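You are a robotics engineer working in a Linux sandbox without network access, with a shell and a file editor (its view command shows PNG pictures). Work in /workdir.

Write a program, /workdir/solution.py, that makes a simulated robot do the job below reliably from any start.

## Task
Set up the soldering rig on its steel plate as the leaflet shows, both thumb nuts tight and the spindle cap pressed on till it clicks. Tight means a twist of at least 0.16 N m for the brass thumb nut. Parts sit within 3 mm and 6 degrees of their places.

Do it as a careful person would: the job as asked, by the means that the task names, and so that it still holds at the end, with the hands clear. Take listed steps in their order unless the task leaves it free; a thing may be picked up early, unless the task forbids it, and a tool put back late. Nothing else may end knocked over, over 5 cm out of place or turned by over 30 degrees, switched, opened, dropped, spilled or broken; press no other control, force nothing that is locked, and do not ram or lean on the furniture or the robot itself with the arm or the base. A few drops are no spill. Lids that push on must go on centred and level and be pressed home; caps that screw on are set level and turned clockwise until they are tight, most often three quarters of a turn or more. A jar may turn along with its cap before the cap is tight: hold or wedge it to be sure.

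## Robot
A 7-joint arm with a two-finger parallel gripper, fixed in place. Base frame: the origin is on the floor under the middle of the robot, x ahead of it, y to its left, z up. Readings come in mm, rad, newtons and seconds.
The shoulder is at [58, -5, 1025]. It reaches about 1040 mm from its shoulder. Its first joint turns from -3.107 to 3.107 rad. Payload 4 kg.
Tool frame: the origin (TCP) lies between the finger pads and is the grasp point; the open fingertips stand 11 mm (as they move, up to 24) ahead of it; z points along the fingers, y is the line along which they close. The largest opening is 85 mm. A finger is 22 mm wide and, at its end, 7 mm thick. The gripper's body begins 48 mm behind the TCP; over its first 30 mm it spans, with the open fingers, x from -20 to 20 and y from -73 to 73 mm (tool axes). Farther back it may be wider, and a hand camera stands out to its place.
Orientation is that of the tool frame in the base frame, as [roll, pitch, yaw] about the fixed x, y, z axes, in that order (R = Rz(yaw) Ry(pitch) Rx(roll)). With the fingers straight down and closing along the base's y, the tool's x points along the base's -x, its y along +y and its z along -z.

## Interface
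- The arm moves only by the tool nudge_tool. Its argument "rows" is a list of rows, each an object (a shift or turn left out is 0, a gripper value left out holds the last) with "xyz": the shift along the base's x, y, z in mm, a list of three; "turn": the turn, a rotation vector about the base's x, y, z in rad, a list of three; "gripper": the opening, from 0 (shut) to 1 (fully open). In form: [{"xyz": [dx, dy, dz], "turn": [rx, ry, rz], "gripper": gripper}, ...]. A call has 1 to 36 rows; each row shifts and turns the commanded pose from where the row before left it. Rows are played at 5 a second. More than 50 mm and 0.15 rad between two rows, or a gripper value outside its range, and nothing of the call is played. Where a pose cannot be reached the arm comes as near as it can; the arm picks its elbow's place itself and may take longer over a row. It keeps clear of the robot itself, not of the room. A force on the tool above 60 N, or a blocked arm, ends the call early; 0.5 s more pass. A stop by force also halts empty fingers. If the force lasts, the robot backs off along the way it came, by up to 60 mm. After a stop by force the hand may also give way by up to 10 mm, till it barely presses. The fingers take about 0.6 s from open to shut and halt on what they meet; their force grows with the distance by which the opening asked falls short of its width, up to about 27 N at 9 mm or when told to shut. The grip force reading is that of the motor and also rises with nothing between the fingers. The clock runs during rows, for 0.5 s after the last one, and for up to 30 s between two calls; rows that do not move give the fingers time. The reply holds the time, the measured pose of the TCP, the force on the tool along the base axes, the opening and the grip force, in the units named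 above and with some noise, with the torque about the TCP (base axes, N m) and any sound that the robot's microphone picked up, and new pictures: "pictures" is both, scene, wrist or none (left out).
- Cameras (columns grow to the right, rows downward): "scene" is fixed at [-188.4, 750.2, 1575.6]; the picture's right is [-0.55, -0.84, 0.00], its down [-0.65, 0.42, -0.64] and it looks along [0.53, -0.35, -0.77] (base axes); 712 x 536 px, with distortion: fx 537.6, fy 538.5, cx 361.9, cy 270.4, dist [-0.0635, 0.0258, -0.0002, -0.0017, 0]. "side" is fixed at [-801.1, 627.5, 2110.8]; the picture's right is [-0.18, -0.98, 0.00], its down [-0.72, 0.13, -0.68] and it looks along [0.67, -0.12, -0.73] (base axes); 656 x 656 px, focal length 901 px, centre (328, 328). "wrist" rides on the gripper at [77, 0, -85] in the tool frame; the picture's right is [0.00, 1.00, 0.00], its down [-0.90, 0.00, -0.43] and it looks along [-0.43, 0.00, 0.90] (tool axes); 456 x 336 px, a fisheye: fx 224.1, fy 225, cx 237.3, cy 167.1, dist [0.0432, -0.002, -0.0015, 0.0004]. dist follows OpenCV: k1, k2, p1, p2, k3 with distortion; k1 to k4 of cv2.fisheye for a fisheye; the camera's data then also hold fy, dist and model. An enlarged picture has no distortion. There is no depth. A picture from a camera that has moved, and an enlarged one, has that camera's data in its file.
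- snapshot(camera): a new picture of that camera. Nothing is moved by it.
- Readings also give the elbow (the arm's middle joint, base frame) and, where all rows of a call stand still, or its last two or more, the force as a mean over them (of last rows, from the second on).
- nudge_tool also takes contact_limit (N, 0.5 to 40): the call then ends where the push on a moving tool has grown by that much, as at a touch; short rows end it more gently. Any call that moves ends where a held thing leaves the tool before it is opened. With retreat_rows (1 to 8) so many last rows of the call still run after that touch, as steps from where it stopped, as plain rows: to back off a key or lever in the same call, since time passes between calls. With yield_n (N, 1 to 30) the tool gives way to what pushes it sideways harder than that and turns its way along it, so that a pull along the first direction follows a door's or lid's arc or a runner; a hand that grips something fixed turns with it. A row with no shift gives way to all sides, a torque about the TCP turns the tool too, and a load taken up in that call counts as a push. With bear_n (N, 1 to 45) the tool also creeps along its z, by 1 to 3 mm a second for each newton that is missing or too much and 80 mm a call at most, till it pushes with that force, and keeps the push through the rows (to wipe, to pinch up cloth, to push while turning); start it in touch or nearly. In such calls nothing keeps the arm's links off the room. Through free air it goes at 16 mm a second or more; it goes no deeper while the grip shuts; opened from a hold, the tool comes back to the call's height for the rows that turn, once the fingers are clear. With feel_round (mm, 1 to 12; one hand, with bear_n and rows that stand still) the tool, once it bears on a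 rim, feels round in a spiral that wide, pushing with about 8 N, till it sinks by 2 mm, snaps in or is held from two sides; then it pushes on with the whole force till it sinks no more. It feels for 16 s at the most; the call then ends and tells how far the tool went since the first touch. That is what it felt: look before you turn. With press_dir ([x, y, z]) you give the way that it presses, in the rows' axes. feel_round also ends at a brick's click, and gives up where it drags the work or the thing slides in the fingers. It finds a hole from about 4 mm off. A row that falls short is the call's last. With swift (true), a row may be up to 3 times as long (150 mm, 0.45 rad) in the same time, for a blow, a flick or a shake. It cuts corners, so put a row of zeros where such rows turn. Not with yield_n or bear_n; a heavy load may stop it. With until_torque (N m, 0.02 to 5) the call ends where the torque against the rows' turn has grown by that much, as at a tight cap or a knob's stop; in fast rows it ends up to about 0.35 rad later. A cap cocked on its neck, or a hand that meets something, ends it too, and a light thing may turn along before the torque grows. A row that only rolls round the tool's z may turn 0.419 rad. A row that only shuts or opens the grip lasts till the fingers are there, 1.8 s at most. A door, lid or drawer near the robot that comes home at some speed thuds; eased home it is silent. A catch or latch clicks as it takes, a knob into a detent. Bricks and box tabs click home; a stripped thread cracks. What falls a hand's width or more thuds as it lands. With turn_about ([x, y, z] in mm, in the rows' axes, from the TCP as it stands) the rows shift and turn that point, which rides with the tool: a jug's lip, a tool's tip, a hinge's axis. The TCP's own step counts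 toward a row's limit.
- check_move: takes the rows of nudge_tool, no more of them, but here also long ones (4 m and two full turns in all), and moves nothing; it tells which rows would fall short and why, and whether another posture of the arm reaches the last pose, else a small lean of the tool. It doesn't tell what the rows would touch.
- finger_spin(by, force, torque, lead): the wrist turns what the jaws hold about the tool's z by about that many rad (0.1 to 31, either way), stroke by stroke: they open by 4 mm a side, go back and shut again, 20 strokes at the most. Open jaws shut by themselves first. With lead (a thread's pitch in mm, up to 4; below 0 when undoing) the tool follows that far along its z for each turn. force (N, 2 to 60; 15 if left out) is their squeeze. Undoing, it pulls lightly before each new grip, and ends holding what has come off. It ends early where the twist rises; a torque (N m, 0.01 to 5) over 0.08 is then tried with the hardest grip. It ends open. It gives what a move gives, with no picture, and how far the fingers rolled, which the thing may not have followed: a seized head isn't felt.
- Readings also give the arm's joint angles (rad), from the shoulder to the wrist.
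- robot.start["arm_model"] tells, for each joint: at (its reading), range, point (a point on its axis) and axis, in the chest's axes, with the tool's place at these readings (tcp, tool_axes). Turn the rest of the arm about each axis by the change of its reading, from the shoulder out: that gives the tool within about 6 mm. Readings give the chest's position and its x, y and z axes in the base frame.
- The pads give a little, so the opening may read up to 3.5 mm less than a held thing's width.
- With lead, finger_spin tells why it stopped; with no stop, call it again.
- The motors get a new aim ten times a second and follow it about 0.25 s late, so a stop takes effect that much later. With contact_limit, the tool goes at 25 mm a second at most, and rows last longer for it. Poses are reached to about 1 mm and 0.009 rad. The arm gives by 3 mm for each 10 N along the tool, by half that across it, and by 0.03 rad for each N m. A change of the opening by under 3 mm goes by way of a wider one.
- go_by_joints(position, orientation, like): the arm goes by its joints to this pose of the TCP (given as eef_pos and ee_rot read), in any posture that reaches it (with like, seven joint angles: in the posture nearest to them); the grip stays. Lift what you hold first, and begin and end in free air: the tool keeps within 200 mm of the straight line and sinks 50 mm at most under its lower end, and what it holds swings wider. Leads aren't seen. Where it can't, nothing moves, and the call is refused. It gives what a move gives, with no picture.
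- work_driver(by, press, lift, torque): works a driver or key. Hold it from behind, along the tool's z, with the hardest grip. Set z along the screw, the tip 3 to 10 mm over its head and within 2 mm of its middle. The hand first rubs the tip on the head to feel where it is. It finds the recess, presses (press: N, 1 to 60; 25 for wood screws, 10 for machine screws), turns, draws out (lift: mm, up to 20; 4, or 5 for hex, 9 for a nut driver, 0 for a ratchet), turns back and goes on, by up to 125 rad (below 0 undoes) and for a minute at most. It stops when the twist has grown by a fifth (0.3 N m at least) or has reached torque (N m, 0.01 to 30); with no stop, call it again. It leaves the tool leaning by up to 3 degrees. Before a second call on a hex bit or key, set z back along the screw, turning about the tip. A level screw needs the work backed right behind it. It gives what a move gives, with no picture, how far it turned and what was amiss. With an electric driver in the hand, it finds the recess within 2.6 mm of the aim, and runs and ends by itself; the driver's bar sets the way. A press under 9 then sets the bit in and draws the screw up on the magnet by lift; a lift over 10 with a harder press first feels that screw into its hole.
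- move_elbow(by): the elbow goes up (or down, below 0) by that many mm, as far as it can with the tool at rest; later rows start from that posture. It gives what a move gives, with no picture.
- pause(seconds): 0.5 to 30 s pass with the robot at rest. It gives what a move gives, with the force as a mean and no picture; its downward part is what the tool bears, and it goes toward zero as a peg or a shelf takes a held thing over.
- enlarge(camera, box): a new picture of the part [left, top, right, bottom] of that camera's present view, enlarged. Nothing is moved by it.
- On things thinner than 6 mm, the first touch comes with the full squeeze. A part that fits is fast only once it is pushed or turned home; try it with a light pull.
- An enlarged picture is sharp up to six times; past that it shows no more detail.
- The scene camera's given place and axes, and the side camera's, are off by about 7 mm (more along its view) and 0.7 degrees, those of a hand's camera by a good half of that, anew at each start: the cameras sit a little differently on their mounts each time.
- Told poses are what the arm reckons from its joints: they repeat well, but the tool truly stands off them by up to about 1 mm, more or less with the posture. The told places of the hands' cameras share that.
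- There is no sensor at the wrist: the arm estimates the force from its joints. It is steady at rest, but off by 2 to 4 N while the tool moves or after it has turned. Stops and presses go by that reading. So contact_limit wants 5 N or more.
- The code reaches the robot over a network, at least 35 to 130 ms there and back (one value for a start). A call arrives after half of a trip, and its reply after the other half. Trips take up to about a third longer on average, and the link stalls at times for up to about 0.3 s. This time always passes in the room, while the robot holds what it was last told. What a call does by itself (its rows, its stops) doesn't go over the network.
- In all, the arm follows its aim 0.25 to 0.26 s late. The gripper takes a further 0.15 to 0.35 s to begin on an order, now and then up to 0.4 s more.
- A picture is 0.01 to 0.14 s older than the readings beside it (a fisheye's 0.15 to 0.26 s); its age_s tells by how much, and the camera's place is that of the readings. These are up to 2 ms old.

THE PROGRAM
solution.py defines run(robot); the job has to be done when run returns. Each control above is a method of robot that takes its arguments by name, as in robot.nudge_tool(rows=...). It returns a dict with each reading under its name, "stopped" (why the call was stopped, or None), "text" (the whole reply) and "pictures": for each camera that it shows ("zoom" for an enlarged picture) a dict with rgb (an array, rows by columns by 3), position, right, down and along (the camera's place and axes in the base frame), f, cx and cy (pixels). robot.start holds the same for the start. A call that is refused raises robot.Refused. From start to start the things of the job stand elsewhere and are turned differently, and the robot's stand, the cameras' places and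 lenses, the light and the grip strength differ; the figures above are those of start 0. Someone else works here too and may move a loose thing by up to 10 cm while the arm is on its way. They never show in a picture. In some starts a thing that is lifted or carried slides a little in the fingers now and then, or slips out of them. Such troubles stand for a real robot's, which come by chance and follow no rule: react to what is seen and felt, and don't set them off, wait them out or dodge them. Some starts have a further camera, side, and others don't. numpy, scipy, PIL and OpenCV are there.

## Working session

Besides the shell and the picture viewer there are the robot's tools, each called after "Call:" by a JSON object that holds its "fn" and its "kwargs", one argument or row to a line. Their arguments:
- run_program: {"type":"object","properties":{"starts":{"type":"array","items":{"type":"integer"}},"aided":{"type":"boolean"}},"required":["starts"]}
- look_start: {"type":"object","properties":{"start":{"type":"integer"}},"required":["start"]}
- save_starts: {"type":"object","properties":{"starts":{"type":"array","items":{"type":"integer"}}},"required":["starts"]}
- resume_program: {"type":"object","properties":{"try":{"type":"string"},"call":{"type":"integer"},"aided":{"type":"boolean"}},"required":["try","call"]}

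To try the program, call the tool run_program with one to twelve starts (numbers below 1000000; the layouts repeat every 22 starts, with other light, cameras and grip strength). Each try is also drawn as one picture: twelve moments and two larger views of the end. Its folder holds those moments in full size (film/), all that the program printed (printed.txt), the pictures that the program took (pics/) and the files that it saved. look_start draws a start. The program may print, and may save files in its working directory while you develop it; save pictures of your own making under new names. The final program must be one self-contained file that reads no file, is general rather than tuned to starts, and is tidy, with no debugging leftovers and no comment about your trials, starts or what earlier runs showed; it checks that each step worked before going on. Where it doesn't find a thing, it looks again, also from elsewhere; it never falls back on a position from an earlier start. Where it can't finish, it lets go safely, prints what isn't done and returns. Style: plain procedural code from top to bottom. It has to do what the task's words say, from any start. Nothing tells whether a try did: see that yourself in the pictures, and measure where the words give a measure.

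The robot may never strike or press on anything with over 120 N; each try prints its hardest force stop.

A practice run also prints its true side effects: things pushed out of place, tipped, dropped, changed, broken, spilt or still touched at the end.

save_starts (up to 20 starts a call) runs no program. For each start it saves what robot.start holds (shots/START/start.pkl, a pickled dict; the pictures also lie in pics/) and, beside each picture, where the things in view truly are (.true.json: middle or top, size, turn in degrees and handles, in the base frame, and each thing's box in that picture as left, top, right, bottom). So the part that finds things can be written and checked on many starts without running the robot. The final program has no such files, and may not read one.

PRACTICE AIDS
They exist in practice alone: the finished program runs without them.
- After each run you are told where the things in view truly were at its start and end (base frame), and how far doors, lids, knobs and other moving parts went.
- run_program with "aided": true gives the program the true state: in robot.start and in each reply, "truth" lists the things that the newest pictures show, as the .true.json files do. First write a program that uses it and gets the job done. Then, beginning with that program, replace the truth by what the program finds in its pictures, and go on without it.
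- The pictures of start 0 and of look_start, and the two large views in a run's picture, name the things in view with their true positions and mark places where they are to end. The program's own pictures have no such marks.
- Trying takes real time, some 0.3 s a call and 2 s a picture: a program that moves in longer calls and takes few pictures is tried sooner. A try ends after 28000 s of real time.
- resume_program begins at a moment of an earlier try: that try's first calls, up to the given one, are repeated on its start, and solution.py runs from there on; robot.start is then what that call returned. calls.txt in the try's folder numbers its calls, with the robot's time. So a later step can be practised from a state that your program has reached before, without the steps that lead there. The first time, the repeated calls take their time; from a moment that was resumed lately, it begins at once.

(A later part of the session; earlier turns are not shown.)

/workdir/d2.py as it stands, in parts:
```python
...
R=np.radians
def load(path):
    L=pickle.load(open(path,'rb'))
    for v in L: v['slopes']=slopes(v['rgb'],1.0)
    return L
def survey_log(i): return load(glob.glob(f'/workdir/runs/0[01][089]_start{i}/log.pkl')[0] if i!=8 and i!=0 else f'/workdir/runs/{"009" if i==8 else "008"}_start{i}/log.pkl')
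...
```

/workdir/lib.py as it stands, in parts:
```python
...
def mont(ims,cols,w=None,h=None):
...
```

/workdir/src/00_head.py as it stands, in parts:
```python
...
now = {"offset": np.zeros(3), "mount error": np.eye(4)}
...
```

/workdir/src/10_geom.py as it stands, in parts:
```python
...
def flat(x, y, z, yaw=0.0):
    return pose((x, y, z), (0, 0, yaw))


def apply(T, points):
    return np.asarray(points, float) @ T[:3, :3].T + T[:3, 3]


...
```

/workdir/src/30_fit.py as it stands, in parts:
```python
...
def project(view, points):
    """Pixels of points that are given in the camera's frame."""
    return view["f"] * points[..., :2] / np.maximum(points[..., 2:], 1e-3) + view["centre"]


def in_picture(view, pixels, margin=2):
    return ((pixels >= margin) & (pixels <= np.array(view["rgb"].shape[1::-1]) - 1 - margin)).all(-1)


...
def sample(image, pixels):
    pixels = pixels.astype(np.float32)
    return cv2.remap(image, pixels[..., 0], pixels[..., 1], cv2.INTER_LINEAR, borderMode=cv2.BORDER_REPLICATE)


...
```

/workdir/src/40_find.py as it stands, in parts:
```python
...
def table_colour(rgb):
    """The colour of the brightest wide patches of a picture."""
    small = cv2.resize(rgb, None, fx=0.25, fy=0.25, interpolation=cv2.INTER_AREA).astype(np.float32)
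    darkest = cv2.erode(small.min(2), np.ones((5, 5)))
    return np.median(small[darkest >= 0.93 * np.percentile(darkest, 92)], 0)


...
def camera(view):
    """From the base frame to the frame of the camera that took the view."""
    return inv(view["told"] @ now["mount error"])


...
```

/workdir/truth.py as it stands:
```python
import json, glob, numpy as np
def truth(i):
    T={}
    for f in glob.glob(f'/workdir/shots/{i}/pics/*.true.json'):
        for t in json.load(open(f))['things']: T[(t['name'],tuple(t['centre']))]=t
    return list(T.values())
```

```bash
cd /workdir && cat src/40_find.py src/50_room.py d2.py t2.py x_survey.py
```

```text
# ---------------------------------------------------------------- finding things

def table_colour(rgb):
    """The colour of the brightest wide patches of a picture."""
    small = cv2.resize(rgb, None, fx=0.25, fy=0.25, interpolation=cv2.INTER_AREA).astype(np.float32)
    darkest = cv2.erode(small.min(2), np.ones((5, 5)))
    return np.median(small[darkest >= 0.93 * np.percentile(darkest, 92)], 0)


def layers(view):
    """Maps from 0 to 255 of each colour, of bare ground, of edges near by, and of edges in eight directions."""
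    if "layers" not in view:
        white = now["white"] * np.clip(table_colour(view["rgb"]).sum() / now["white"].sum(), 0.8, 1.25)
        tone = np.log(cv2.GaussianBlur(view["rgb"].astype(np.float32), (0, 0), 1.2) / white.astype(np.float32) + 0.05)
        light, red, blue = tone.mean(2), tone[..., 0] - tone[..., 1], tone[..., 2] - tone[..., 1]
        colours = {name: np.exp(-0.5 * ((light - l) / play) ** 2
                                - 0.5 * ((red - r) ** 2 + (blue - b) ** 2) / (0.045 + 0.25 * np.hypot(r, b)) ** 2)
                   for name, (l, r, b, play) in COLOURS.items()}
        across, down, grain = view["slopes"]
        whole = (across ** 2 + down ** 2).sum(2) + 1e-9
        pixels = np.stack(np.meshgrid(*map(np.arange, whole.shape[::-1])), -1)
        edges = []
        for angle in np.arange(8) * np.pi / 8:
            way = np.array([np.cos(angle), np.sin(angle)], np.float32)
            slope = ((across * way[0] + down * way[1]) ** 2).sum(2)
            ridge = np.maximum(np.sqrt(slope) - np.sqrt(np.maximum(*(sample(slope, pixels + k * way) for k in (3, -3)))), 0)
            plain = (slope / whole) ** 4 * ridge ** 2 / (ridge ** 2 + grain ** 2)
            edges.append(cv2.GaussianBlur(cv2.dilate(plain, np.ones((3, 3))), (0, 0), 1.0))
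        busy = cv2.dilate(np.max(edges, 0), np.ones((9, 9)))
        ground = np.maximum(colours["table"], colours["wood"])
        view["layers"] = (255 * np.stack([*colours.values(), ground, busy, *edges], -1)).astype(np.uint8)
    return view["layers"]


def camera(view):
    """From the base frame to the frame of the camera that took the view."""
    return inv(view["told"] @ now["mount error"])


def colour_spots(shape, turn, count):
    """Spots spread over the upper faces of a turned shape: (points, colours)."""
    share = shape["area"] * np.clip(shape["normal"] @ turn[2, :3] + 0.5, 0, 1)
    share *= shape["colour"] != LAYER["any"]
    face = np.searchsorted(np.cumsum(share) / share.sum(), (np.arange(count) + 0.5) / count)
    mix = np.random.default_rng(0).dirichlet([1, 1, 1], count)
    return apply(turn, (shape["tri"][face] * mix[..., None]).sum(1)), shape["colour"][face]


def read_off(view, places, points, layer):
    """For each place, the sum of the layers' values at these offsets from it, and how many were in the picture."""
    T = camera(view)
    pixels = project(view, apply(T, places).astype(np.float32)[:, None] + (points @ T[:3, :3].T).astype(np.float32))
    inside = in_picture(view, pixels, 0)
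    u, v = (np.rint(pixels).astype(np.int32) * inside[..., None]).transpose(2, 0, 1)
    return (layers(view)[v, u, layer] * inside).sum(1) / 255, inside.sum(1)


def likely_places(views, shape, turn, grid):
    """How well each place suits a part, whichever way it points: its colours, on bare ground, with edges near."""
    points, colours = colour_spots(shape, turn, 100)
    radius = norm(apply(turn, shape["corners"])[:, :2], axis=1).max()
    core = np.nonzero(norm(points[:, :2], axis=1) < max(1.1 * np.ptp(points[:, :2], axis=0).min() / 2, 6))[0]
    core = core[np.linspace(0, len(core) - 1, 12).astype(int)]
    halo = ring(radius + 8, radius + 8, radius + 8, 0)[1::3]
    sums = np.zeros((3, 2, len(grid)))
    for view in views:
        near = in_picture(view, project(view, apply(camera(view), grid)), 0)
        for k, probe in enumerate(((points[core], colours[core]), (halo, LAYER["ground"]), (points[core], LAYER["busy"]))):
            sums[k][:, near] += read_off(view, grid[near], *probe)
    colour, ground, busy = sums[:, 0] / (sums[:, 1] + 2)
    return colour * (0.15 + ground) * (0.1 + busy if radius < 30 else 1)


def rough_scores(views, shape, turn, places):
    """How well the pictures suit the colours and the edges of a turned shape at each place."""
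    spots, colours = colour_spots(shape, turn, 50)
    corners = apply(turn, shape["corners"])
    ways = ring(1, 1, 1, 0)[1::2]
    halo = corners[(ways @ corners.T).argmax(1)] * [1, 1, 0] + 7 * ways
    sums = np.zeros((3, 2, len(places)))
    for view in views:
        pixels = project(view, apply(camera(view), places))
        tiles = np.where(in_picture(view, pixels, -20), (pixels + 20) // 125 @ [1, 10], -1)
        for tile in np.unique(tiles[tiles >= 0]):
            near = tiles == tile
            middle = places[near].mean(0)
            T = camera(view) @ moved(turn, middle)
            points, _, normals, weight = edge_points(view, shape, T, 90)
            shows = unhidden(apply(camera(view), np.r_[spots, halo] + middle), [(shape, T)])
            way = np.rint(np.arctan2(normals[:, 1], normals[:, 0]) * 8 / np.pi).astype(int) % 8
            probes = ((spots[shows[:50]], colours[shows[:50]]), (halo[shows[50:]], LAYER["ground"]),
                      (apply(turn, points[weight > 0.5]), LAYER["edges"] + way[weight > 0.5]))
            for k, probe in enumerate(probes):
                sums[k][:, near] += read_off(view, places[near], *probe)
    colour, ground, edges = sums[:, 0] / (sums[:, 1] + 4)
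    return colour * (0.3 + 0.7 * ground) * edges ** 2


def guesses(views, name, turns, middle, radius, heights, count):
    """Rough poses at which the pictures speak for a part, the likeliest first."""
    shape = SHAPES[name]
    size = np.ptp(shape["corners"], axis=0)[:2].min()
    span = np.arange(-radius, radius, np.clip(size / 14, 2.5, 5))
    grid = np.stack(np.meshgrid(span + middle[0], span + middle[1], heights), -1).reshape(-1, 3)
    likely = likely_places(views, shape, turns[0], grid)
    grid = grid[np.argsort(-likely)[:min(max(60000 // len(turns), 4000), (likely > 0.4 * likely.max()).sum())]]
    scores = np.array([rough_scores(views, shape, turn, grid) for turn in turns])
    best, score = scores.argmax(0), scores.max(0)
    found = []
    while len(found) < count and score.max() > 0.003:
        k = score.argmax()
        found.append((score[k], moved(turns[best[k]], grid[k])))
        score[norm((grid - grid[k])[:, :2], axis=1) < 0.7 * size] = 0
    return found


def resting(shape, turn):
    """The turned shape, set down on z = 0 with its middle over the origin."""
    corners = apply(turn, shape["corners"])
    return moved(turn, -np.r_[(corners.max(0) + corners.min(0))[:2] / 2, corners[:, 2].min()])


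def upright_turns(name):
    shape, repeats = SHAPES[name], SYMMETRY[name]
    count = int(np.clip(0.7 * norm(np.ptp(shape["corners"], axis=0)[:2]), 24, 72)) // repeats if repeats else 1
    return [resting(shape, flat(0, 0, 0, 2 * np.pi * k / count / max(repeats, 1))) for k in range(count)]


def toppled_turns(name):
    tips = [(0, k * np.pi / 4, 0) for k in (1, 2, 3, 4)] if SYMMETRY[name] == 0 else [(k * np.pi / 2, 0, 0) for k in (1, 2, 3)]
    return [resting(SHAPES[name], flat(0, 0, 0, yaw) @ pose(turn=tip))
            for tip in tips for yaw in np.arange(24) * np.pi / 12 if SYMMETRY[name] or tip[1] < 3 or yaw == 0]


def refine(views, name, T, spread, blurs, covers=lambda view: ()):
    """The pose near T that suits the pictures best; spread gives the play in place, height, lean and yaw."""
    terms = [(view, SHAPES[name], lambda x, C=camera(view): C @ moved(T, x[:3], x[3:]), covers(view))
             for view in views if in_picture(view, project(view, apply(camera(view), T[:3, 3])), -150)]
    x = fit(terms, np.array(spread)[[0, 0, 1, 2, 2, 3]], blurs)
    return moved(T, x[:3], x[3:])


def agreement(views, name, T, covers=lambda view: ()):
    """How far the pictures bear out a part at this pose, from 0 to 1: by its edges, and by its colours."""
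    shape = SHAPES[name]
    spots, colours = colour_spots(shape, T, 150)
    edges, colour = np.zeros(2), np.zeros(2)
    for view in views:
        share, count = support(view, shape, camera(view) @ T, covers(view))
        if count:
            edges += share * count, count
            shows = unhidden(apply(camera(view), spots), [(shape, camera(view) @ T), *covers(view)])
            colour += np.ravel(read_off(view, np.zeros((1, 3)), spots[shows], colours[shows]))
    return edges[0] / (edges[1] + 20), colour[0] / (colour[1] + 5)


# ---------------------------------------------------------------- what stands in the hand's way

RAY_STEP, RING_STEP = 0.003, 2.0
LEVELS = np.r_[-1, np.arange(0, 60, 1.0), np.arange(60, 120, 5), np.arange(120, 400, 20)]


def disc(size):
    return cv2.getStructuringElement(cv2.MORPH_ELLIPSE, (size, size))


def map_room(views):
    """Map the height of all that is not a part, on rays from the shoulder: tray, leads, leaflet, box, wall."""
    angles = now["bearing"] + RAY_STEP * np.arange(-500, 500)[:, None]
    out = RING_STEP * np.arange(600)
    grid = np.stack(np.broadcast_arrays(out * np.cos(angles), out * np.sin(angles), TABLE - SHOULDER[2]), -1) + SHOULDER
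    votes = np.zeros((*grid.shape[:2], 4))
    for view in views:
        layer = {name: layers(view)[..., k] for name, k in LAYER.items()}
        known = np.zeros_like(layer["busy"])
        for thing in things:
            corners = project(view, apply(camera(view) @ thing["pose"], SHAPES[thing["name"]]["corners"]))
            cv2.fillConvexPoly(known, cv2.convexHull(corners.clip(-2000, 2000).astype(np.int32)), 1)
        known = cv2.dilate(known, disc(17)) > 0
        wall = cv2.blur(layer["wall"], (9, 9)) > np.maximum(cv2.blur(layer["table"], (9, 9)), 100)
        plain = (known | (layer["ground"] > 40) & (layer["busy"] < 110) & ~wall).astype(np.uint8)
        marks = np.dstack([plain, cv2.morphologyEx(plain, cv2.MORPH_OPEN, disc(35)),
                           (layer["wood"] > 100) & ~known, wall & ~known & (layer["busy"] < 110)])
        pixels = project(view, apply(camera(view), grid))
        votes += sample(marks, pixels) * in_picture(view, pixels)[..., None]
    plain, wide, wood, wall = (votes > 0).astype(np.uint8).transpose(2, 0, 1)
    _, label, stats, _ = cv2.connectedComponentsWithStats(wide)
    table = label == 1 + stats[1:, cv2.CC_STAT_AREA].argmax()
    beyond_front = np.cumsum(table, 1) > 0
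    small = cv2.distanceTransform((~plain.astype(bool) & beyond_front).astype(np.uint8), cv2.DIST_L2, 5) * RING_STEP
    big = cv2.morphologyEx((~table & beyond_front).astype(np.uint8), cv2.MORPH_OPEN, disc(27))
    run_in = np.cumsum(big, 1)
    run_in -= np.maximum.accumulate(run_in * (1 - big), 1)
    wall = cv2.morphologyEx((wall > plain).astype(np.uint8), cv2.MORPH_OPEN, disc(21)) > 0
    wall = np.cumsum(wall & beyond_front, 1) > 0
    now["room"] = np.max([8.5 * ((wood > 0) & beyond_front), np.clip(5 * small - 20, 8.5, 30) * (small > 0),
                          np.maximum(80, 1.9 * RING_STEP * run_in) * big, 500 * wall,
                          500 * np.broadcast_to(~table.any(1, keepdims=True) & (out > 300), big.shape)], 0)
    now["table"] = table & (now["room"] == 0)


def room_at(name, x, y):
    """The values of a map of the room at these places."""
    x, y = x - SHOULDER[0], y - SHOULDER[1]
    ray = np.rint(wrap(np.arctan2(y, x) - now["bearing"]) / RAY_STEP).astype(int) + 500
    return now[name][ray.clip(0, 999), np.rint(np.hypot(x, y) / RING_STEP).astype(int).clip(0, 599)]


def heights_round(middle, half, step, skip=None):
    """The height of everything but one thing above the table, on a square grid round a place."""
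    x, y = np.meshgrid(*(m + np.arange(-half, half, step) for m in middle[:2]))
    parts = np.zeros(x.shape, np.float32)
    faces = np.concatenate([apply(thing["pose"], SHAPES[thing["name"]]["tri"]) for thing in things if thing is not skip])
    faces = faces[np.abs(faces[:, :, :2] - middle[:2]).max(2).min(1) < half + 150]
    for face in faces[np.argsort(faces[:, :, 2].max(1))]:
        corners = np.rint((face[:, :2] - middle[:2] + half) / step * 8).astype(np.int32)
        cv2.fillConvexPoly(parts, corners, float(face[:, 2].max() - TABLE), shift=3)
    return np.maximum(parts, room_at("room", x, y))


def signed_distance(solid):
    solid = solid.astype(np.uint8)
    return (np.minimum(cv2.distanceTransform(1 - solid, cv2.DIST_L2, 5), 300)
            - np.minimum(cv2.distanceTransform(solid, cv2.DIST_L2, 5), 300))


def clearance_near(middle, skip=None):
    """A function that tells how far points near a place are, sideways, from what is as high as they are."""
    heights = heights_round(middle, 260, 1.0, skip)
    slices = np.stack([signed_distance(heights > level) for level in LEVELS])

    def clearance(points):
        column, row = np.moveaxis(np.rint(points[..., :2] - middle[:2] + 260).astype(int).clip(0, 519), -1, 0)
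        return slices[np.maximum(np.searchsorted(LEVELS, points[..., 2] - TABLE, "right") - 1, 0), row, column]
    return clearance


import pickle, glob, json, time, sys, os
from lib import mont
from truth import truth
for _f in sorted(glob.glob('/workdir/src/[0-9]*.py')): exec(compile(open(_f).read(),_f,'exec'))
np.set_printoptions(precision=2, suppress=True, linewidth=200)
R=np.radians
def load(path):
    L=pickle.load(open(path,'rb'))
    for v in L: v['slopes']=slopes(v['rgb'],1.0)
    return L
def survey_log(i): return load(glob.glob(f'/workdir/runs/0[01][089]_start{i}/log.pkl')[0] if i!=8 and i!=0 else f'/workdir/runs/{"009" if i==8 else "008"}_start{i}/log.pkl')
NAMES={'steel base plate':'plate','green carrier plate':'carrier','blue repair board':'board','black spacer':'spacer','red toe clamp':'clamp','reel spindle':'spindle','blue solder spool':'spool','square steel dish':'dish','yellow tip sponge':'sponge','brass wool tin':'tin','shut flux jar':'jar','grey iron cradle':'cradle','cordless iron':'iron','brass thumb nut':'nut'}
def true_pose(t):
    n=NAMES[t['name']]; T=flat(t['centre'][0],t['centre'][1],t['foot_top_z'][0],R(t['yaw']))
    if n=='clamp': T=T@flat(0,0,0,np.pi)@flat(-7,0,0)
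    if n=='iron': T=T@flat(0,0,0,np.pi)
    return n,T
def true_poses(i): return [true_pose(t)+(t['tilt'],) for t in truth(i%22)]
def draw(view,items,scale=1,covers=(),img=None,gain=1):
    im=np.clip(view['rgb'][...,::-1]*float(gain),0,255).astype('u1').copy() if img is None else img
    if scale!=1 and img is None: im=cv2.resize(im,None,fx=scale,fy=scale,interpolation=cv2.INTER_CUBIC)
    for shape,T in items:
        p,px,n,w=edge_points(view,shape,T,300,covers)
        for q,ww in zip(px,w): cv2.circle(im,tuple(int(v) for v in np.round(((q+.5)*scale-.5)*16)),10,(255,0,255) if ww>.5 else (255,255,0),-1,cv2.LINE_AA,4)
    return im
def six(x): return pose(x[:3],x[3:6])
def calib_truth(i,L):
    F=[v for v in L if v['tag']=='fing']; S=[v for v in L if v['tag']=='survey']
    P=[T for n,T,_ in true_poses(i) if n=='plate'][0]
    tf=[(v,SHAPES['pad'],(lambda x,v=v,s=s: inv(CAMERA_MOUNT@six(x))@pad_pose(v['width']+x[6],s)),()) for v in F for s in (1,-1)]
    tp=[(v,SHAPES['plate'],(lambda x,v=v: inv(v['told']@six(x))@moved(P,x[7:10],(0,0,x[10]))),()) for v in S+F]
    x=fit(tf+tp,np.array([5,5,5,.007,.007,.007,.15,3,3,.7,.02]),(6,4,3,2,1.5,1,.7,.5,.3,.2))
    return x
SYM=dict(plate=1,spacer=0,carrier=2,board=1,clamp=1,nut=0,cradle=2,dish=4,jar=0,tin=0,sponge=4,spindle=0,spool=0,cap=0,iron=1)
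from d2 import *
res=pickle.load(open('calib.pkl','rb')); out=[]
def assign(i):
    C=sorted(pickle.load(open(f'/tmp/cand{i}.pkl','rb')),key=lambda r:-r[3]**2*r[4]**.5); got=[]
    for n,top,s,e,c,d,T in C:
        if top and lean_of(T)<.5 or top and lean_of(T)>2.5: continue
        if sum(g['name']==n for g in got)<(2 if n in('spacer','clamp','nut') else 1) and all(norm((g['pose']-T)[:2,3])>15 for g in got): got.append(dict(name=n,pose=T))
    return got
if __name__=='__main__':
  for i in [int(a) for a in sys.argv[1:]]:
    L=survey_log(i); M,P=res[i]; S=[v for v in L if v['tag']=='survey']; now['mount error']=M; now['white']=np.median([table_colour(v['rgb']) for v in S],0)
    pl=P[[n for n,_ in P].index('plate')][1]; c=pl[:3,3]; F=flat(c[0],c[1],740,R(-90 if i==16 else -45))
    things[:]=[dict(name='plate',pose=pl)]+[g for g in assign(i) if g['name']!='board']+[dict(name=n,pose=T) for n,T in P if n=='board']; now['bearing']=bearing(c)
    t=time.time(); map_room(S); t1=time.time(); clearance_near(c); print(i,t1-t,time.time()-t1)
    H=heights_round(c,700,2.)
    X,Y=np.meshgrid(np.arange(-520,520,2.),np.arange(450,-300,-2.)); G=apply(F,np.stack([X,Y,X*0],-1))
    h=cv2.remap(H.astype('f4'),*((G[...,:2]-c[:2]+700)/2).astype('f4').transpose(2,0,1),cv2.INTER_NEAREST)
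    img=cv2.applyColorMap((np.sqrt(h/500)*255).astype('u1'),cv2.COLORMAP_TURBO); img[(h==0)&room_at('table',G[...,0],G[...,1])]=200
    cv2.putText(img,str(i),(5,20),0,.7,(255,255,255),2); cv2.imwrite(f'/tmp/h{i}.png',img)
import pickle, time
np.set_printoptions(precision=2, suppress=True, linewidth=200)
def run(robot):
    note(robot.start); log=[]
    def keep(v,tag):
        log.append(dict({k:x for k,x in v.items() if k!='slopes'},tag=tag,width=now['width'],joints=now['joints'],offset=now['offset'].copy()))
    sc=robot.start['pictures']['scene']
    c=sc['position']+sc['along']*(TABLE-sc['position'][2])/sc['along'][2]; b0=bearing(c)
    R=np.radians
    for k,(db,out,lean) in enumerate(((-12,460,22),(-8,600,0),(8,500,0),(24,600,0),(40,540,0))):
        goal=stance(b0+R(db),out,1060,-np.pi/2,-R(lean))
        if k==0 and (now['joints'][1]<0 or abs(now['joints'][2])>1.5): unfold(robot,goal)
        play(robot,curved(now['hand'],goal),rest=2)
        print(k,(now['hand']-goal)[:3,3],now['joints'],now['stopped'])
        F=flat(*SHOULDER[:2],0,b0+R(db))
        t0=10 if lean==0 else -190; hh=150 if lean==0 else 170
        for r in (330,570,810):
            keep(look(robot,apply(F,[[r+a*150,t0+b*hh,TABLE] for a in(-1,1) for b in(-1,1)])),'survey')
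        if k in (0,2,4):
            v=view_of(robot.enlarge(camera='wrist',box=[28,0,446,250])['pictures']['zoom']); v['hand']=v['told']@inv(CAMERA_MOUNT); keep(v,'wide')
        if k==2:
            keep(look(robot,apply(now['hand'],[[a*14,b*52,z] for a in(-1,1) for b in(-1,1) for z in(-28,14)])),'fing')
            play(robot,[dict(gripper=0.58)],rest=4)
            keep(look(robot,apply(now['hand'],[[a*14,b*35,z] for a in(-1,1) for b in(-1,1) for z in(-19,24)])),'fing')
            play(robot,[dict(gripper=1)],rest=2)
    pickle.dump(log,open('log.pkl','wb'))
    print(' '*2500)
```

View /workdir/start0/pics/000_scene.png

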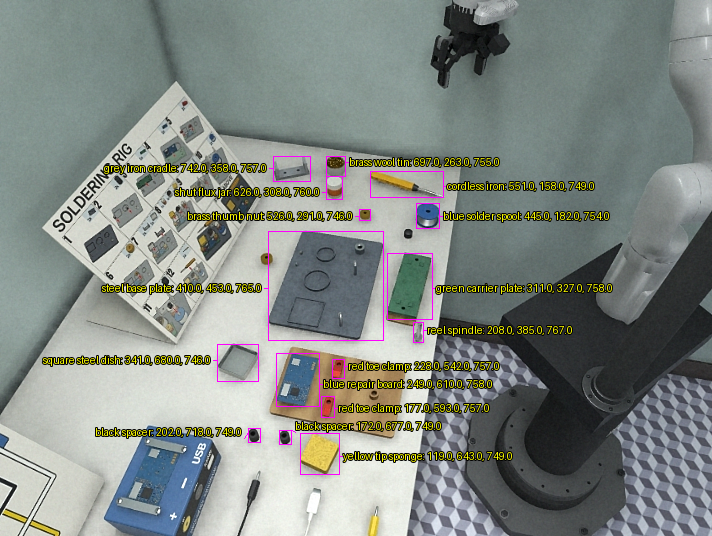

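```bash
cd /workdir && cat lib.py truth.py t1.py; ls runs runs/002_start0/pics runs/008_start0; ls /tmp/*.pkl
```

```text
import cv2, numpy as np, glob, json
def mont(ims,cols,w=None,h=None):
    ims=[cv2.imread(i) if isinstance(i,str) else i for i in ims]
    if w is None:
        w=max(i.shape[1] for i in ims); h=max(i.shape[0] for i in ims)
    out=[]
    for i in ims:
        if i.ndim==2: i=cv2.cvtColor(i,cv2.COLOR_GRAY2BGR)
        s=min(w/i.shape[1],h/i.shape[0])
        if abs(s-1)>1e-6: i=cv2.resize(i,(int(i.shape[1]*s),int(i.shape[0]*s)),interpolation=cv2.INTER_AREA if s<1 else cv2.INTER_CUBIC)
        o=np.zeros((h,w,3),np.uint8); o[:i.shape[0],:i.shape[1]]=i; out.append(o)
    while len(out)%cols: out.append(np.zeros_like(out[0]))
    return np.vstack([np.hstack(out[i:i+cols]) for i in range(0,len(out),cols)])
import json, glob, numpy as np
def truth(i):
    T={}
    for f in glob.glob(f'/workdir/shots/{i}/pics/*.true.json'):
        for t in json.load(open(f))['things']: T[(t['name'],tuple(t['centre']))]=t
    return list(T.values())
from d2 import *
res=pickle.load(open('calib.pkl','rb'))
for i in [int(a) for a in sys.argv[1:]]:
    L=survey_log(i); M,P=res[i]; S=[v for v in L if v['tag']=='survey']
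    now['mount error']=M; now['white']=np.median([table_colour(v['rgb']) for v in S],0)
    mid=P[[n for n,_ in P].index('plate')][1][:3,3]; out=[]
    for n in list(SYM)[1:]+['nut2']:
        top=n=='nut2'; n=n.rstrip('2')
        size=np.ptp(SHAPES[n]['corners'],axis=0)[:2]
        G=guesses(S,n,toppled_turns(n) if top else upright_turns(n),mid,520,[754] if n in('carrier','board','clamp') else [740,748] if size.max()<30 and not top else [740],6 if n in('spacer','cap','spindle','nut','clamp') else 3)
        for s,T in G:
            T=refine(S,n,T,(3,3,.3 if top else 1e-4,.1),(3,2,1.3,.9,.6,.5))
            e,c=agreement(S,n,T); d=min([norm((T-Q)[:3,3]) for m,Q in P if m==n]+[999])
            out.append((n,top,s,e,c,d,T))
    pickle.dump(out,open(f'/tmp/cand{i}.pkl','wb'))
runs:
002_start0
003_start0
004_start8
005_start8
006_start8
007_start8
008_start0
008_start16
008_start19
008_start2
009_start1
009_start10
009_start11
009_start12
009_start13
009_start3
009_start4
009_start5
009_start6
009_start7
009_start8
009_start9
010_start14
010_start15
010_start17
010_start18

runs/002_start0/pics:
000_scene.json
000_scene.png
000_side.json
000_side.png
000_wrist.json
000_wrist.png
001_zoom.json
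001_zoom.png
002_zoom.json
002_zoom.png
003_zoom.json
003_zoom.png
004_zoom.json
004_zoom.png
005_zoom.json
005_zoom.png
006_zoom.json
006_zoom.png
007_zoom.json
007_zoom.png
008_zoom.json
008_zoom.png
009_zoom.json
009_zoom.png
010_zoom.json
010_zoom.png

runs/008_start0:
calls.txt
film
film.png
log.pkl
pics
printed.txt
solution.py
/tmp/cand0.pkl
/tmp/cand1.pkl
/tmp/cand10.pkl
/tmp/cand11.pkl
/tmp/cand12.pkl
/tmp/cand13.pkl
/tmp/cand14.pkl
/tmp/cand15.pkl
/tmp/cand16.pkl
/tmp/cand17.pkl
/tmp/cand18.pkl
/tmp/cand19.pkl
/tmp/cand2.pkl
/tmp/cand3.pkl
/tmp/cand4.pkl
/tmp/cand5.pkl
/tmp/cand6.pkl
/tmp/cand7.pkl
/tmp/cand8.pkl
/tmp/cand9.pkl
```

```bash
cd /workdir && python -c "
from lib import *
ims=[f'runs/002_start0/pics/00{k}_zoom.png' for k in range(1,7)]
print([cv2.imread(i).shape for i in ims])
cv2.imwrite('/tmp/a.png',mont(ims,3,520,400))
"
```

```text
[(656, 656, 3), (656, 656, 3), (656, 656, 3), (656, 656, 3), (656, 656, 3), (656, 656, 3)]
```

View /tmp/a.png

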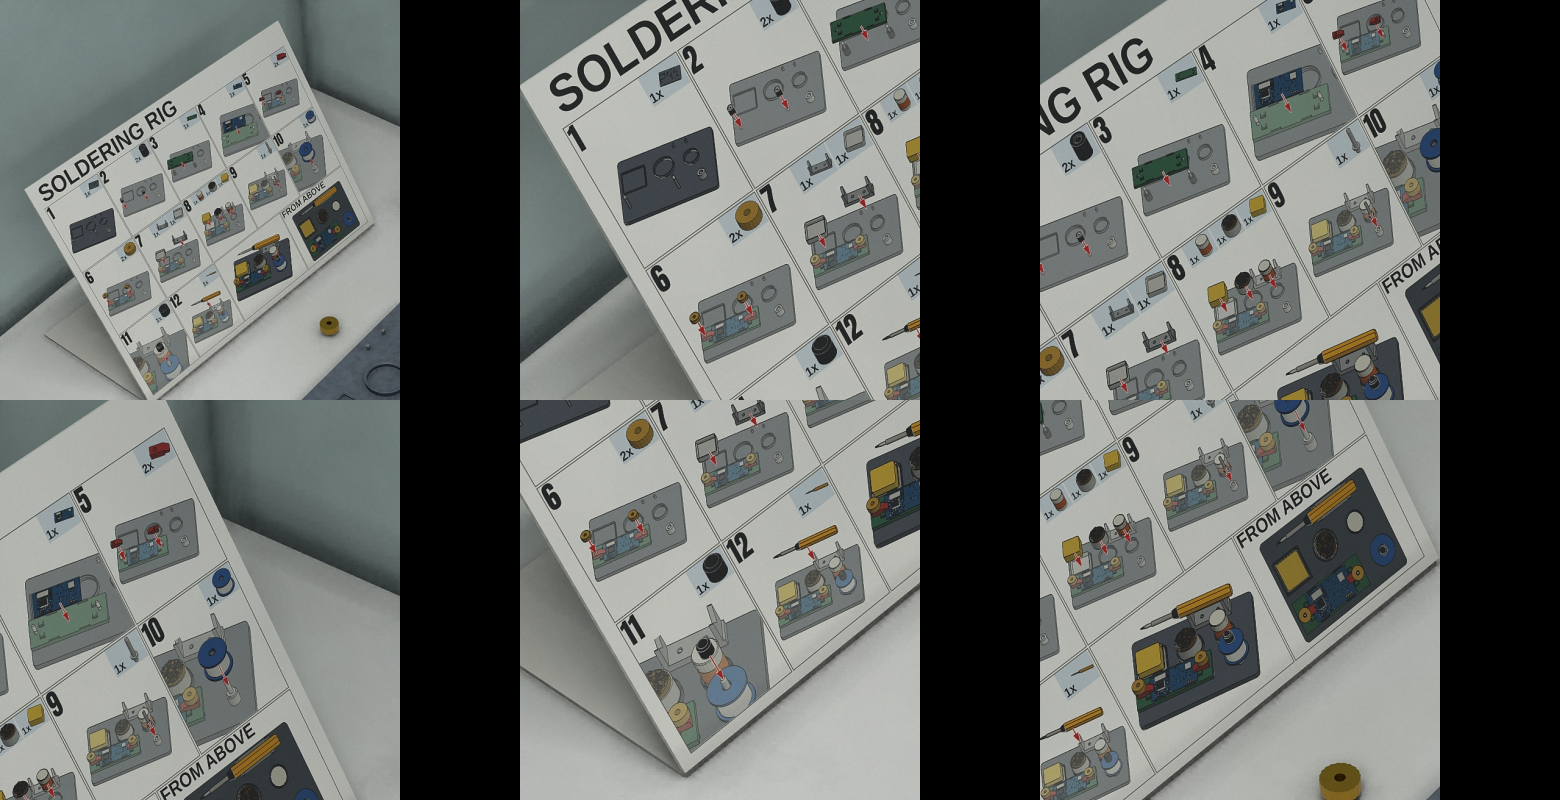

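```bash
cd /workdir && python -c "
from lib import *
im=cv2.imread('runs/002_start0/pics/006_zoom.png')
c=cv2.resize(im[90:420,330:640],None,fx=3,fy=3,interpolation=cv2.INTER_CUBIC)
cv2.imwrite('/tmp/a.png',np.clip(c*1.5,0,255).astype('u1'))
"
```

```text
(no output)
```

View /tmp/a.png

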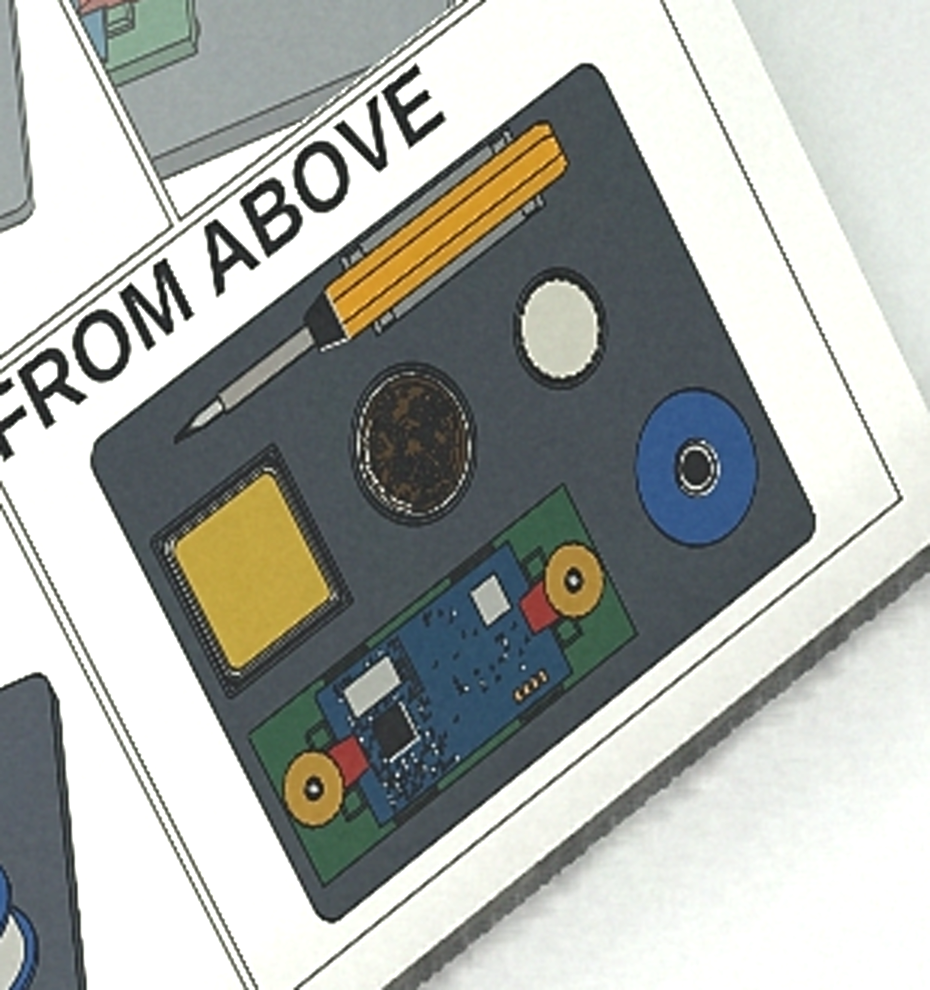

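```bash
cd /workdir && python -c "
from lib import *
im=cv2.imread('/tmp/a.png')
P=np.array([(-100,-48),(24,-48),(86,-44),(62,22),(-8,22),(-84,22)],float)
Q=np.array([(314,789),(573,580),(696,467),(560,328),(413,444),(252,570)],float)
D=np.c_[(P[:,0]+130)*5,(100-P[:,1])*5]
H,_=cv2.findHomography(Q,D); print((cv2.perspectiveTransform(Q[None],H)[0]-D)/5)
o=cv2.warpPerspective(im,H,(1300,1000),flags=cv2.INTER_CUBIC)[:420]
for x in range(-120,121,10): cv2.line(o,((x+130)*5,30),((x+130)*5,50),(0,0,255),1); cv2.putText(o,str(x),((x+130)*5-14,22),0,.4,(0,0,255),1)
cv2.imwrite('/tmp/b.png',o)
"
```

```text
[[ 0.03482279  0.18980367]
 [-0.10235887 -0.16938805]
 [ 0.0716552  -0.02371248]
 [ 0.08838451  0.12518031]
 [-0.17812231  0.09325371]
 [ 0.08561868 -0.21513716]]
```

View /tmp/b.png

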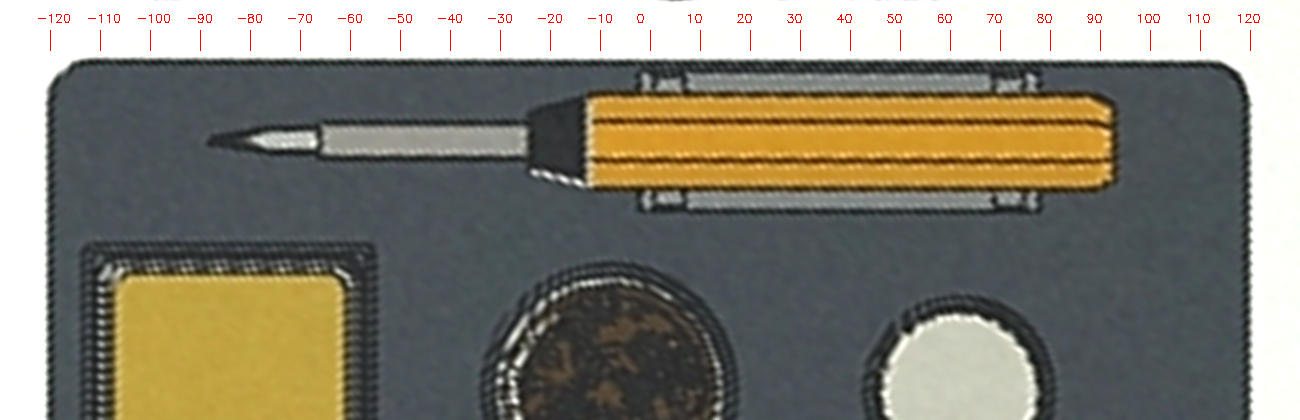

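```bash
cd /workdir && export MALLOC_MMAP_THRESHOLD_=2000000000 MALLOC_TRIM_THRESHOLD_=2000000000 OMP_NUM_THREADS=1 OPENBLAS_NUM_THREADS=1 && cat > t3.py <<'E'
from d2 import *
res=pickle.load(open('calib.pkl','rb')); out=[]
for i in [int(a) for a in sys.argv[1:]]:
    L=survey_log(i); M,P=res[i]; S=[v for v in L if v['tag']=='survey']; now['mount error']=M; now['white']=np.median([table_colour(v['rgb']) for v in S],0)
    pl=P[[n for n,_ in P].index('plate')][1]; c=pl[:3,3]; F=flat(c[0],c[1],740,R(-90 if i==16 else -45))
    X,Y=np.meshgrid(np.arange(-520,520,2.),np.arange(450,-300,-2.)); G=apply(F,np.stack([X,Y,X*0],-1))
    acc=np.zeros((*X.shape,3)); n=np.zeros(X.shape)
    for v in S:
        px=project(v,apply(camera(v),G)); m=in_picture(v,px); acc+=sample(v['rgb'],px)*m[...,None]; n+=m
    img=acc/np.maximum(n,1)[...,None]
    t=np.log(img/now['white']+.05); 
    a=np.clip(img/now['white']*200,0,255).astype('u1')[...,::-1].copy()
    b=cv2.applyColorMap(np.clip(128+(t[...,0]-t[...,1])*640,0,255).astype('u1'),cv2.COLORMAP_TURBO)
    cv2.putText(a,str(i),(5,20),0,.7,(255,255,255),2); out+=[a,b]
cv2.imwrite('/tmp/a.png',mont(out,4,400,290))
E
python t3.py 4 5 13 19 2 16
```

```text
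(no output)
```

View /tmp/a.png

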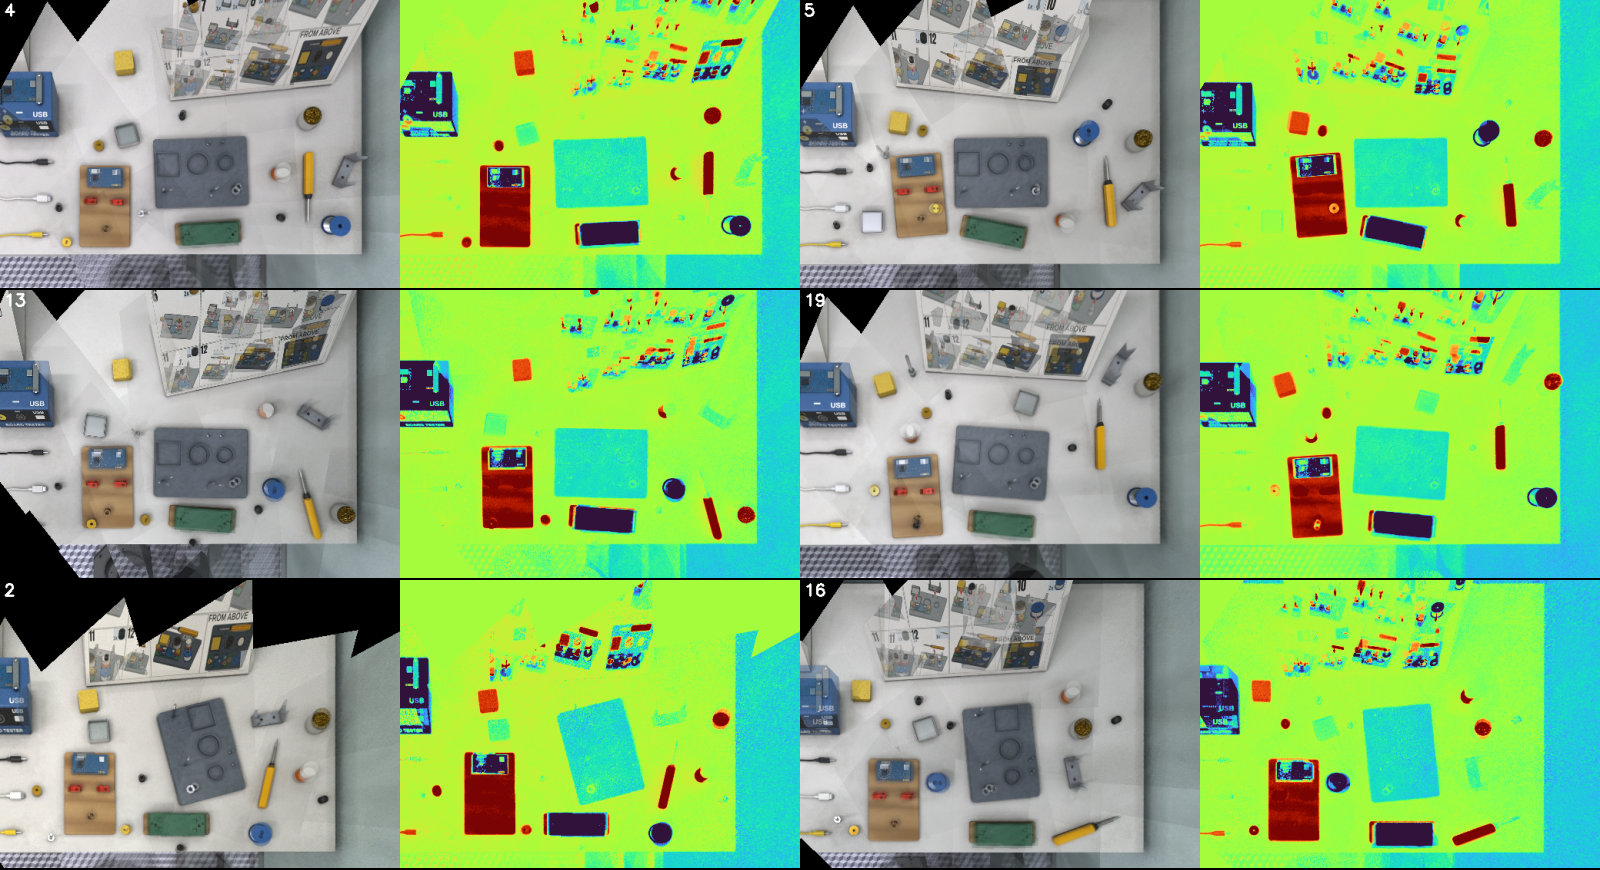

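```bash
cd /workdir && export MALLOC_MMAP_THRESHOLD_=2000000000 MALLOC_TRIM_THRESHOLD_=2000000000 OMP_NUM_THREADS=1 OPENBLAS_NUM_THREADS=1 && cat > t3.py <<'E'
from d2 import *
res=pickle.load(open('calib.pkl','rb')); out=[]
for i in range(20):
    L=survey_log(i); M,P=res[i]; S=[v for v in L if v['tag']=='survey']; now['mount error']=M; now['white']=np.median([table_colour(v['rgb']) for v in S],0)
    pl=P[[n for n,_ in P].index('plate')][1]; c=pl[:3,3]; F=flat(c[0],c[1],740,R(-90 if i==16 else -45))
    X,Y=np.meshgrid(np.arange(-520,520,2.),np.arange(450,-300,-2.)); G=apply(F,np.stack([X,Y,X*0],-1))
    acc=np.zeros((*X.shape,3)); n=np.zeros(X.shape)
    for v in S:
        px=project(v,apply(camera(v),G)); m=in_picture(v,px); acc+=sample(v['rgb'],px)*m[...,None]; n+=m
    img=acc/np.maximum(n,1)[...,None]
    t=np.log(img/now['white']+.05); T=np.dstack([t.mean(2),t[...,0]-t[...,1],t[...,2]-t[...,1]])
    w=(T[...,1]>.12)&(X<-100)&(Y<0)&(T[...,2]>-.6)
    print(i,'wood',np.percentile(T[w],[10,50,90],axis=0).T.ravel(),'wall',np.percentile(T[(X>460)&(np.abs(Y)<150)&(n>0)],[10,50,90],axis=0).T.ravel())
E
python t3.py
```

```text
0 wood [-0.56 -0.41 -0.29  0.17  0.19  0.22 -0.28 -0.27 -0.22] wall [-0.35 -0.31 -0.27 -0.09 -0.09 -0.08 -0.01 -0.    0.01]
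1 wood [-0.64 -0.46 -0.35  0.19  0.21  0.24 -0.35 -0.31 -0.25] wall [-0.24 -0.16 -0.1  -0.08 -0.08 -0.07 -0.02 -0.01 -0.01]
2 wood [-0.56 -0.37 -0.26  0.19  0.21  0.25 -0.36 -0.33 -0.29] wall [-0.26 -0.23 -0.19 -0.09 -0.08 -0.07 -0.05 -0.04 -0.02]
3 wood [-0.69 -0.44 -0.33  0.17  0.2   0.23 -0.32 -0.3  -0.23] wall [-0.37 -0.29 -0.21 -0.09 -0.09 -0.08 -0.01 -0.    0.01]
4 wood [-0.64 -0.43 -0.33  0.18  0.21  0.24 -0.31 -0.29 -0.24] wall [-0.32 -0.24 -0.15 -0.08 -0.07 -0.06 -0.01  0.    0.01]
5 wood [-0.62 -0.41 -0.3   0.17  0.19  0.22 -0.32 -0.29 -0.25] wall [-0.38 -0.3  -0.22 -0.08 -0.07 -0.06 -0.02 -0.01  0.  ]
6 wood [-0.64 -0.44 -0.32  0.16  0.19  0.22 -0.31 -0.29 -0.23] wall [-0.46 -0.4  -0.35 -0.1  -0.09 -0.08 -0.02 -0.01 -0.01]
7 wood [-0.58 -0.38 -0.28  0.18  0.2   0.23 -0.31 -0.29 -0.24] wall [-0.28 -0.24 -0.21 -0.09 -0.09 -0.08 -0.01  0.    0.01]
8 wood [-0.66 -0.48 -0.37  0.17  0.2   0.23 -0.34 -0.3  -0.24] wall [-0.38 -0.33 -0.24 -0.09 -0.08 -0.08 -0.02 -0.01  0.  ]
9 wood [-0.62 -0.4  -0.28  0.18  0.2   0.23 -0.33 -0.31 -0.25] wall [-0.3  -0.27 -0.25 -0.09 -0.08 -0.08 -0.03 -0.02 -0.01]
10 wood [-0.6  -0.44 -0.33  0.17  0.19  0.23 -0.34 -0.3  -0.24] wall [-0.3  -0.26 -0.23 -0.08 -0.07 -0.06 -0.01 -0.    0.01]
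11 wood [-0.65 -0.43 -0.33  0.17  0.19  0.23 -0.31 -0.28 -0.23] wall [-0.32 -0.28 -0.25 -0.1  -0.09 -0.08 -0.02 -0.01 -0.  ]
12 wood [-0.64 -0.42 -0.3   0.17  0.19  0.23 -0.34 -0.31 -0.25] wall [-0.56 -0.43 -0.28 -0.09 -0.08 -0.07 -0.03 -0.02 -0.  ]
13 wood [-0.66 -0.43 -0.31  0.17  0.2   0.23 -0.32 -0.29 -0.24] wall [-0.33 -0.28 -0.23 -0.09 -0.08 -0.07 -0.02 -0.    0.01]
14 wood [-0.55 -0.41 -0.3   0.17  0.19  0.23 -0.31 -0.28 -0.23] wall [-0.3  -0.23 -0.19 -0.09 -0.08 -0.07 -0.01 -0.    0.01]
15 wood [-0.59 -0.38 -0.27  0.18  0.2   0.23 -0.38 -0.35 -0.31] wall [-0.27 -0.23 -0.17 -0.09 -0.08 -0.07 -0.06 -0.05 -0.04]
16 wood [-0.65 -0.5  -0.38  0.17  0.2   0.23 -0.32 -0.29 -0.23] wall [-0.34 -0.26 -0.15 -0.1  -0.09 -0.08 -0.02 -0.01  0.01]
17 wood [-0.52 -0.35 -0.22  0.18  0.2   0.23 -0.32 -0.3  -0.25] wall [-0.21 -0.18 -0.14 -0.09 -0.08 -0.07 -0.02 -0.01 -0.01]
18 wood [-0.64 -0.46 -0.35  0.17  0.2   0.24 -0.34 -0.3  -0.24] wall [-0.4  -0.34 -0.25 -0.09 -0.08 -0.07 -0.02 -0.01  0.  ]
19 wood [-0.56 -0.38 -0.28  0.16  0.18  0.21 -0.3  -0.27 -0.22] wall [-0.35 -0.28 -0.26 -0.09 -0.08 -0.07 -0.02 -0.01  0.  ]
```

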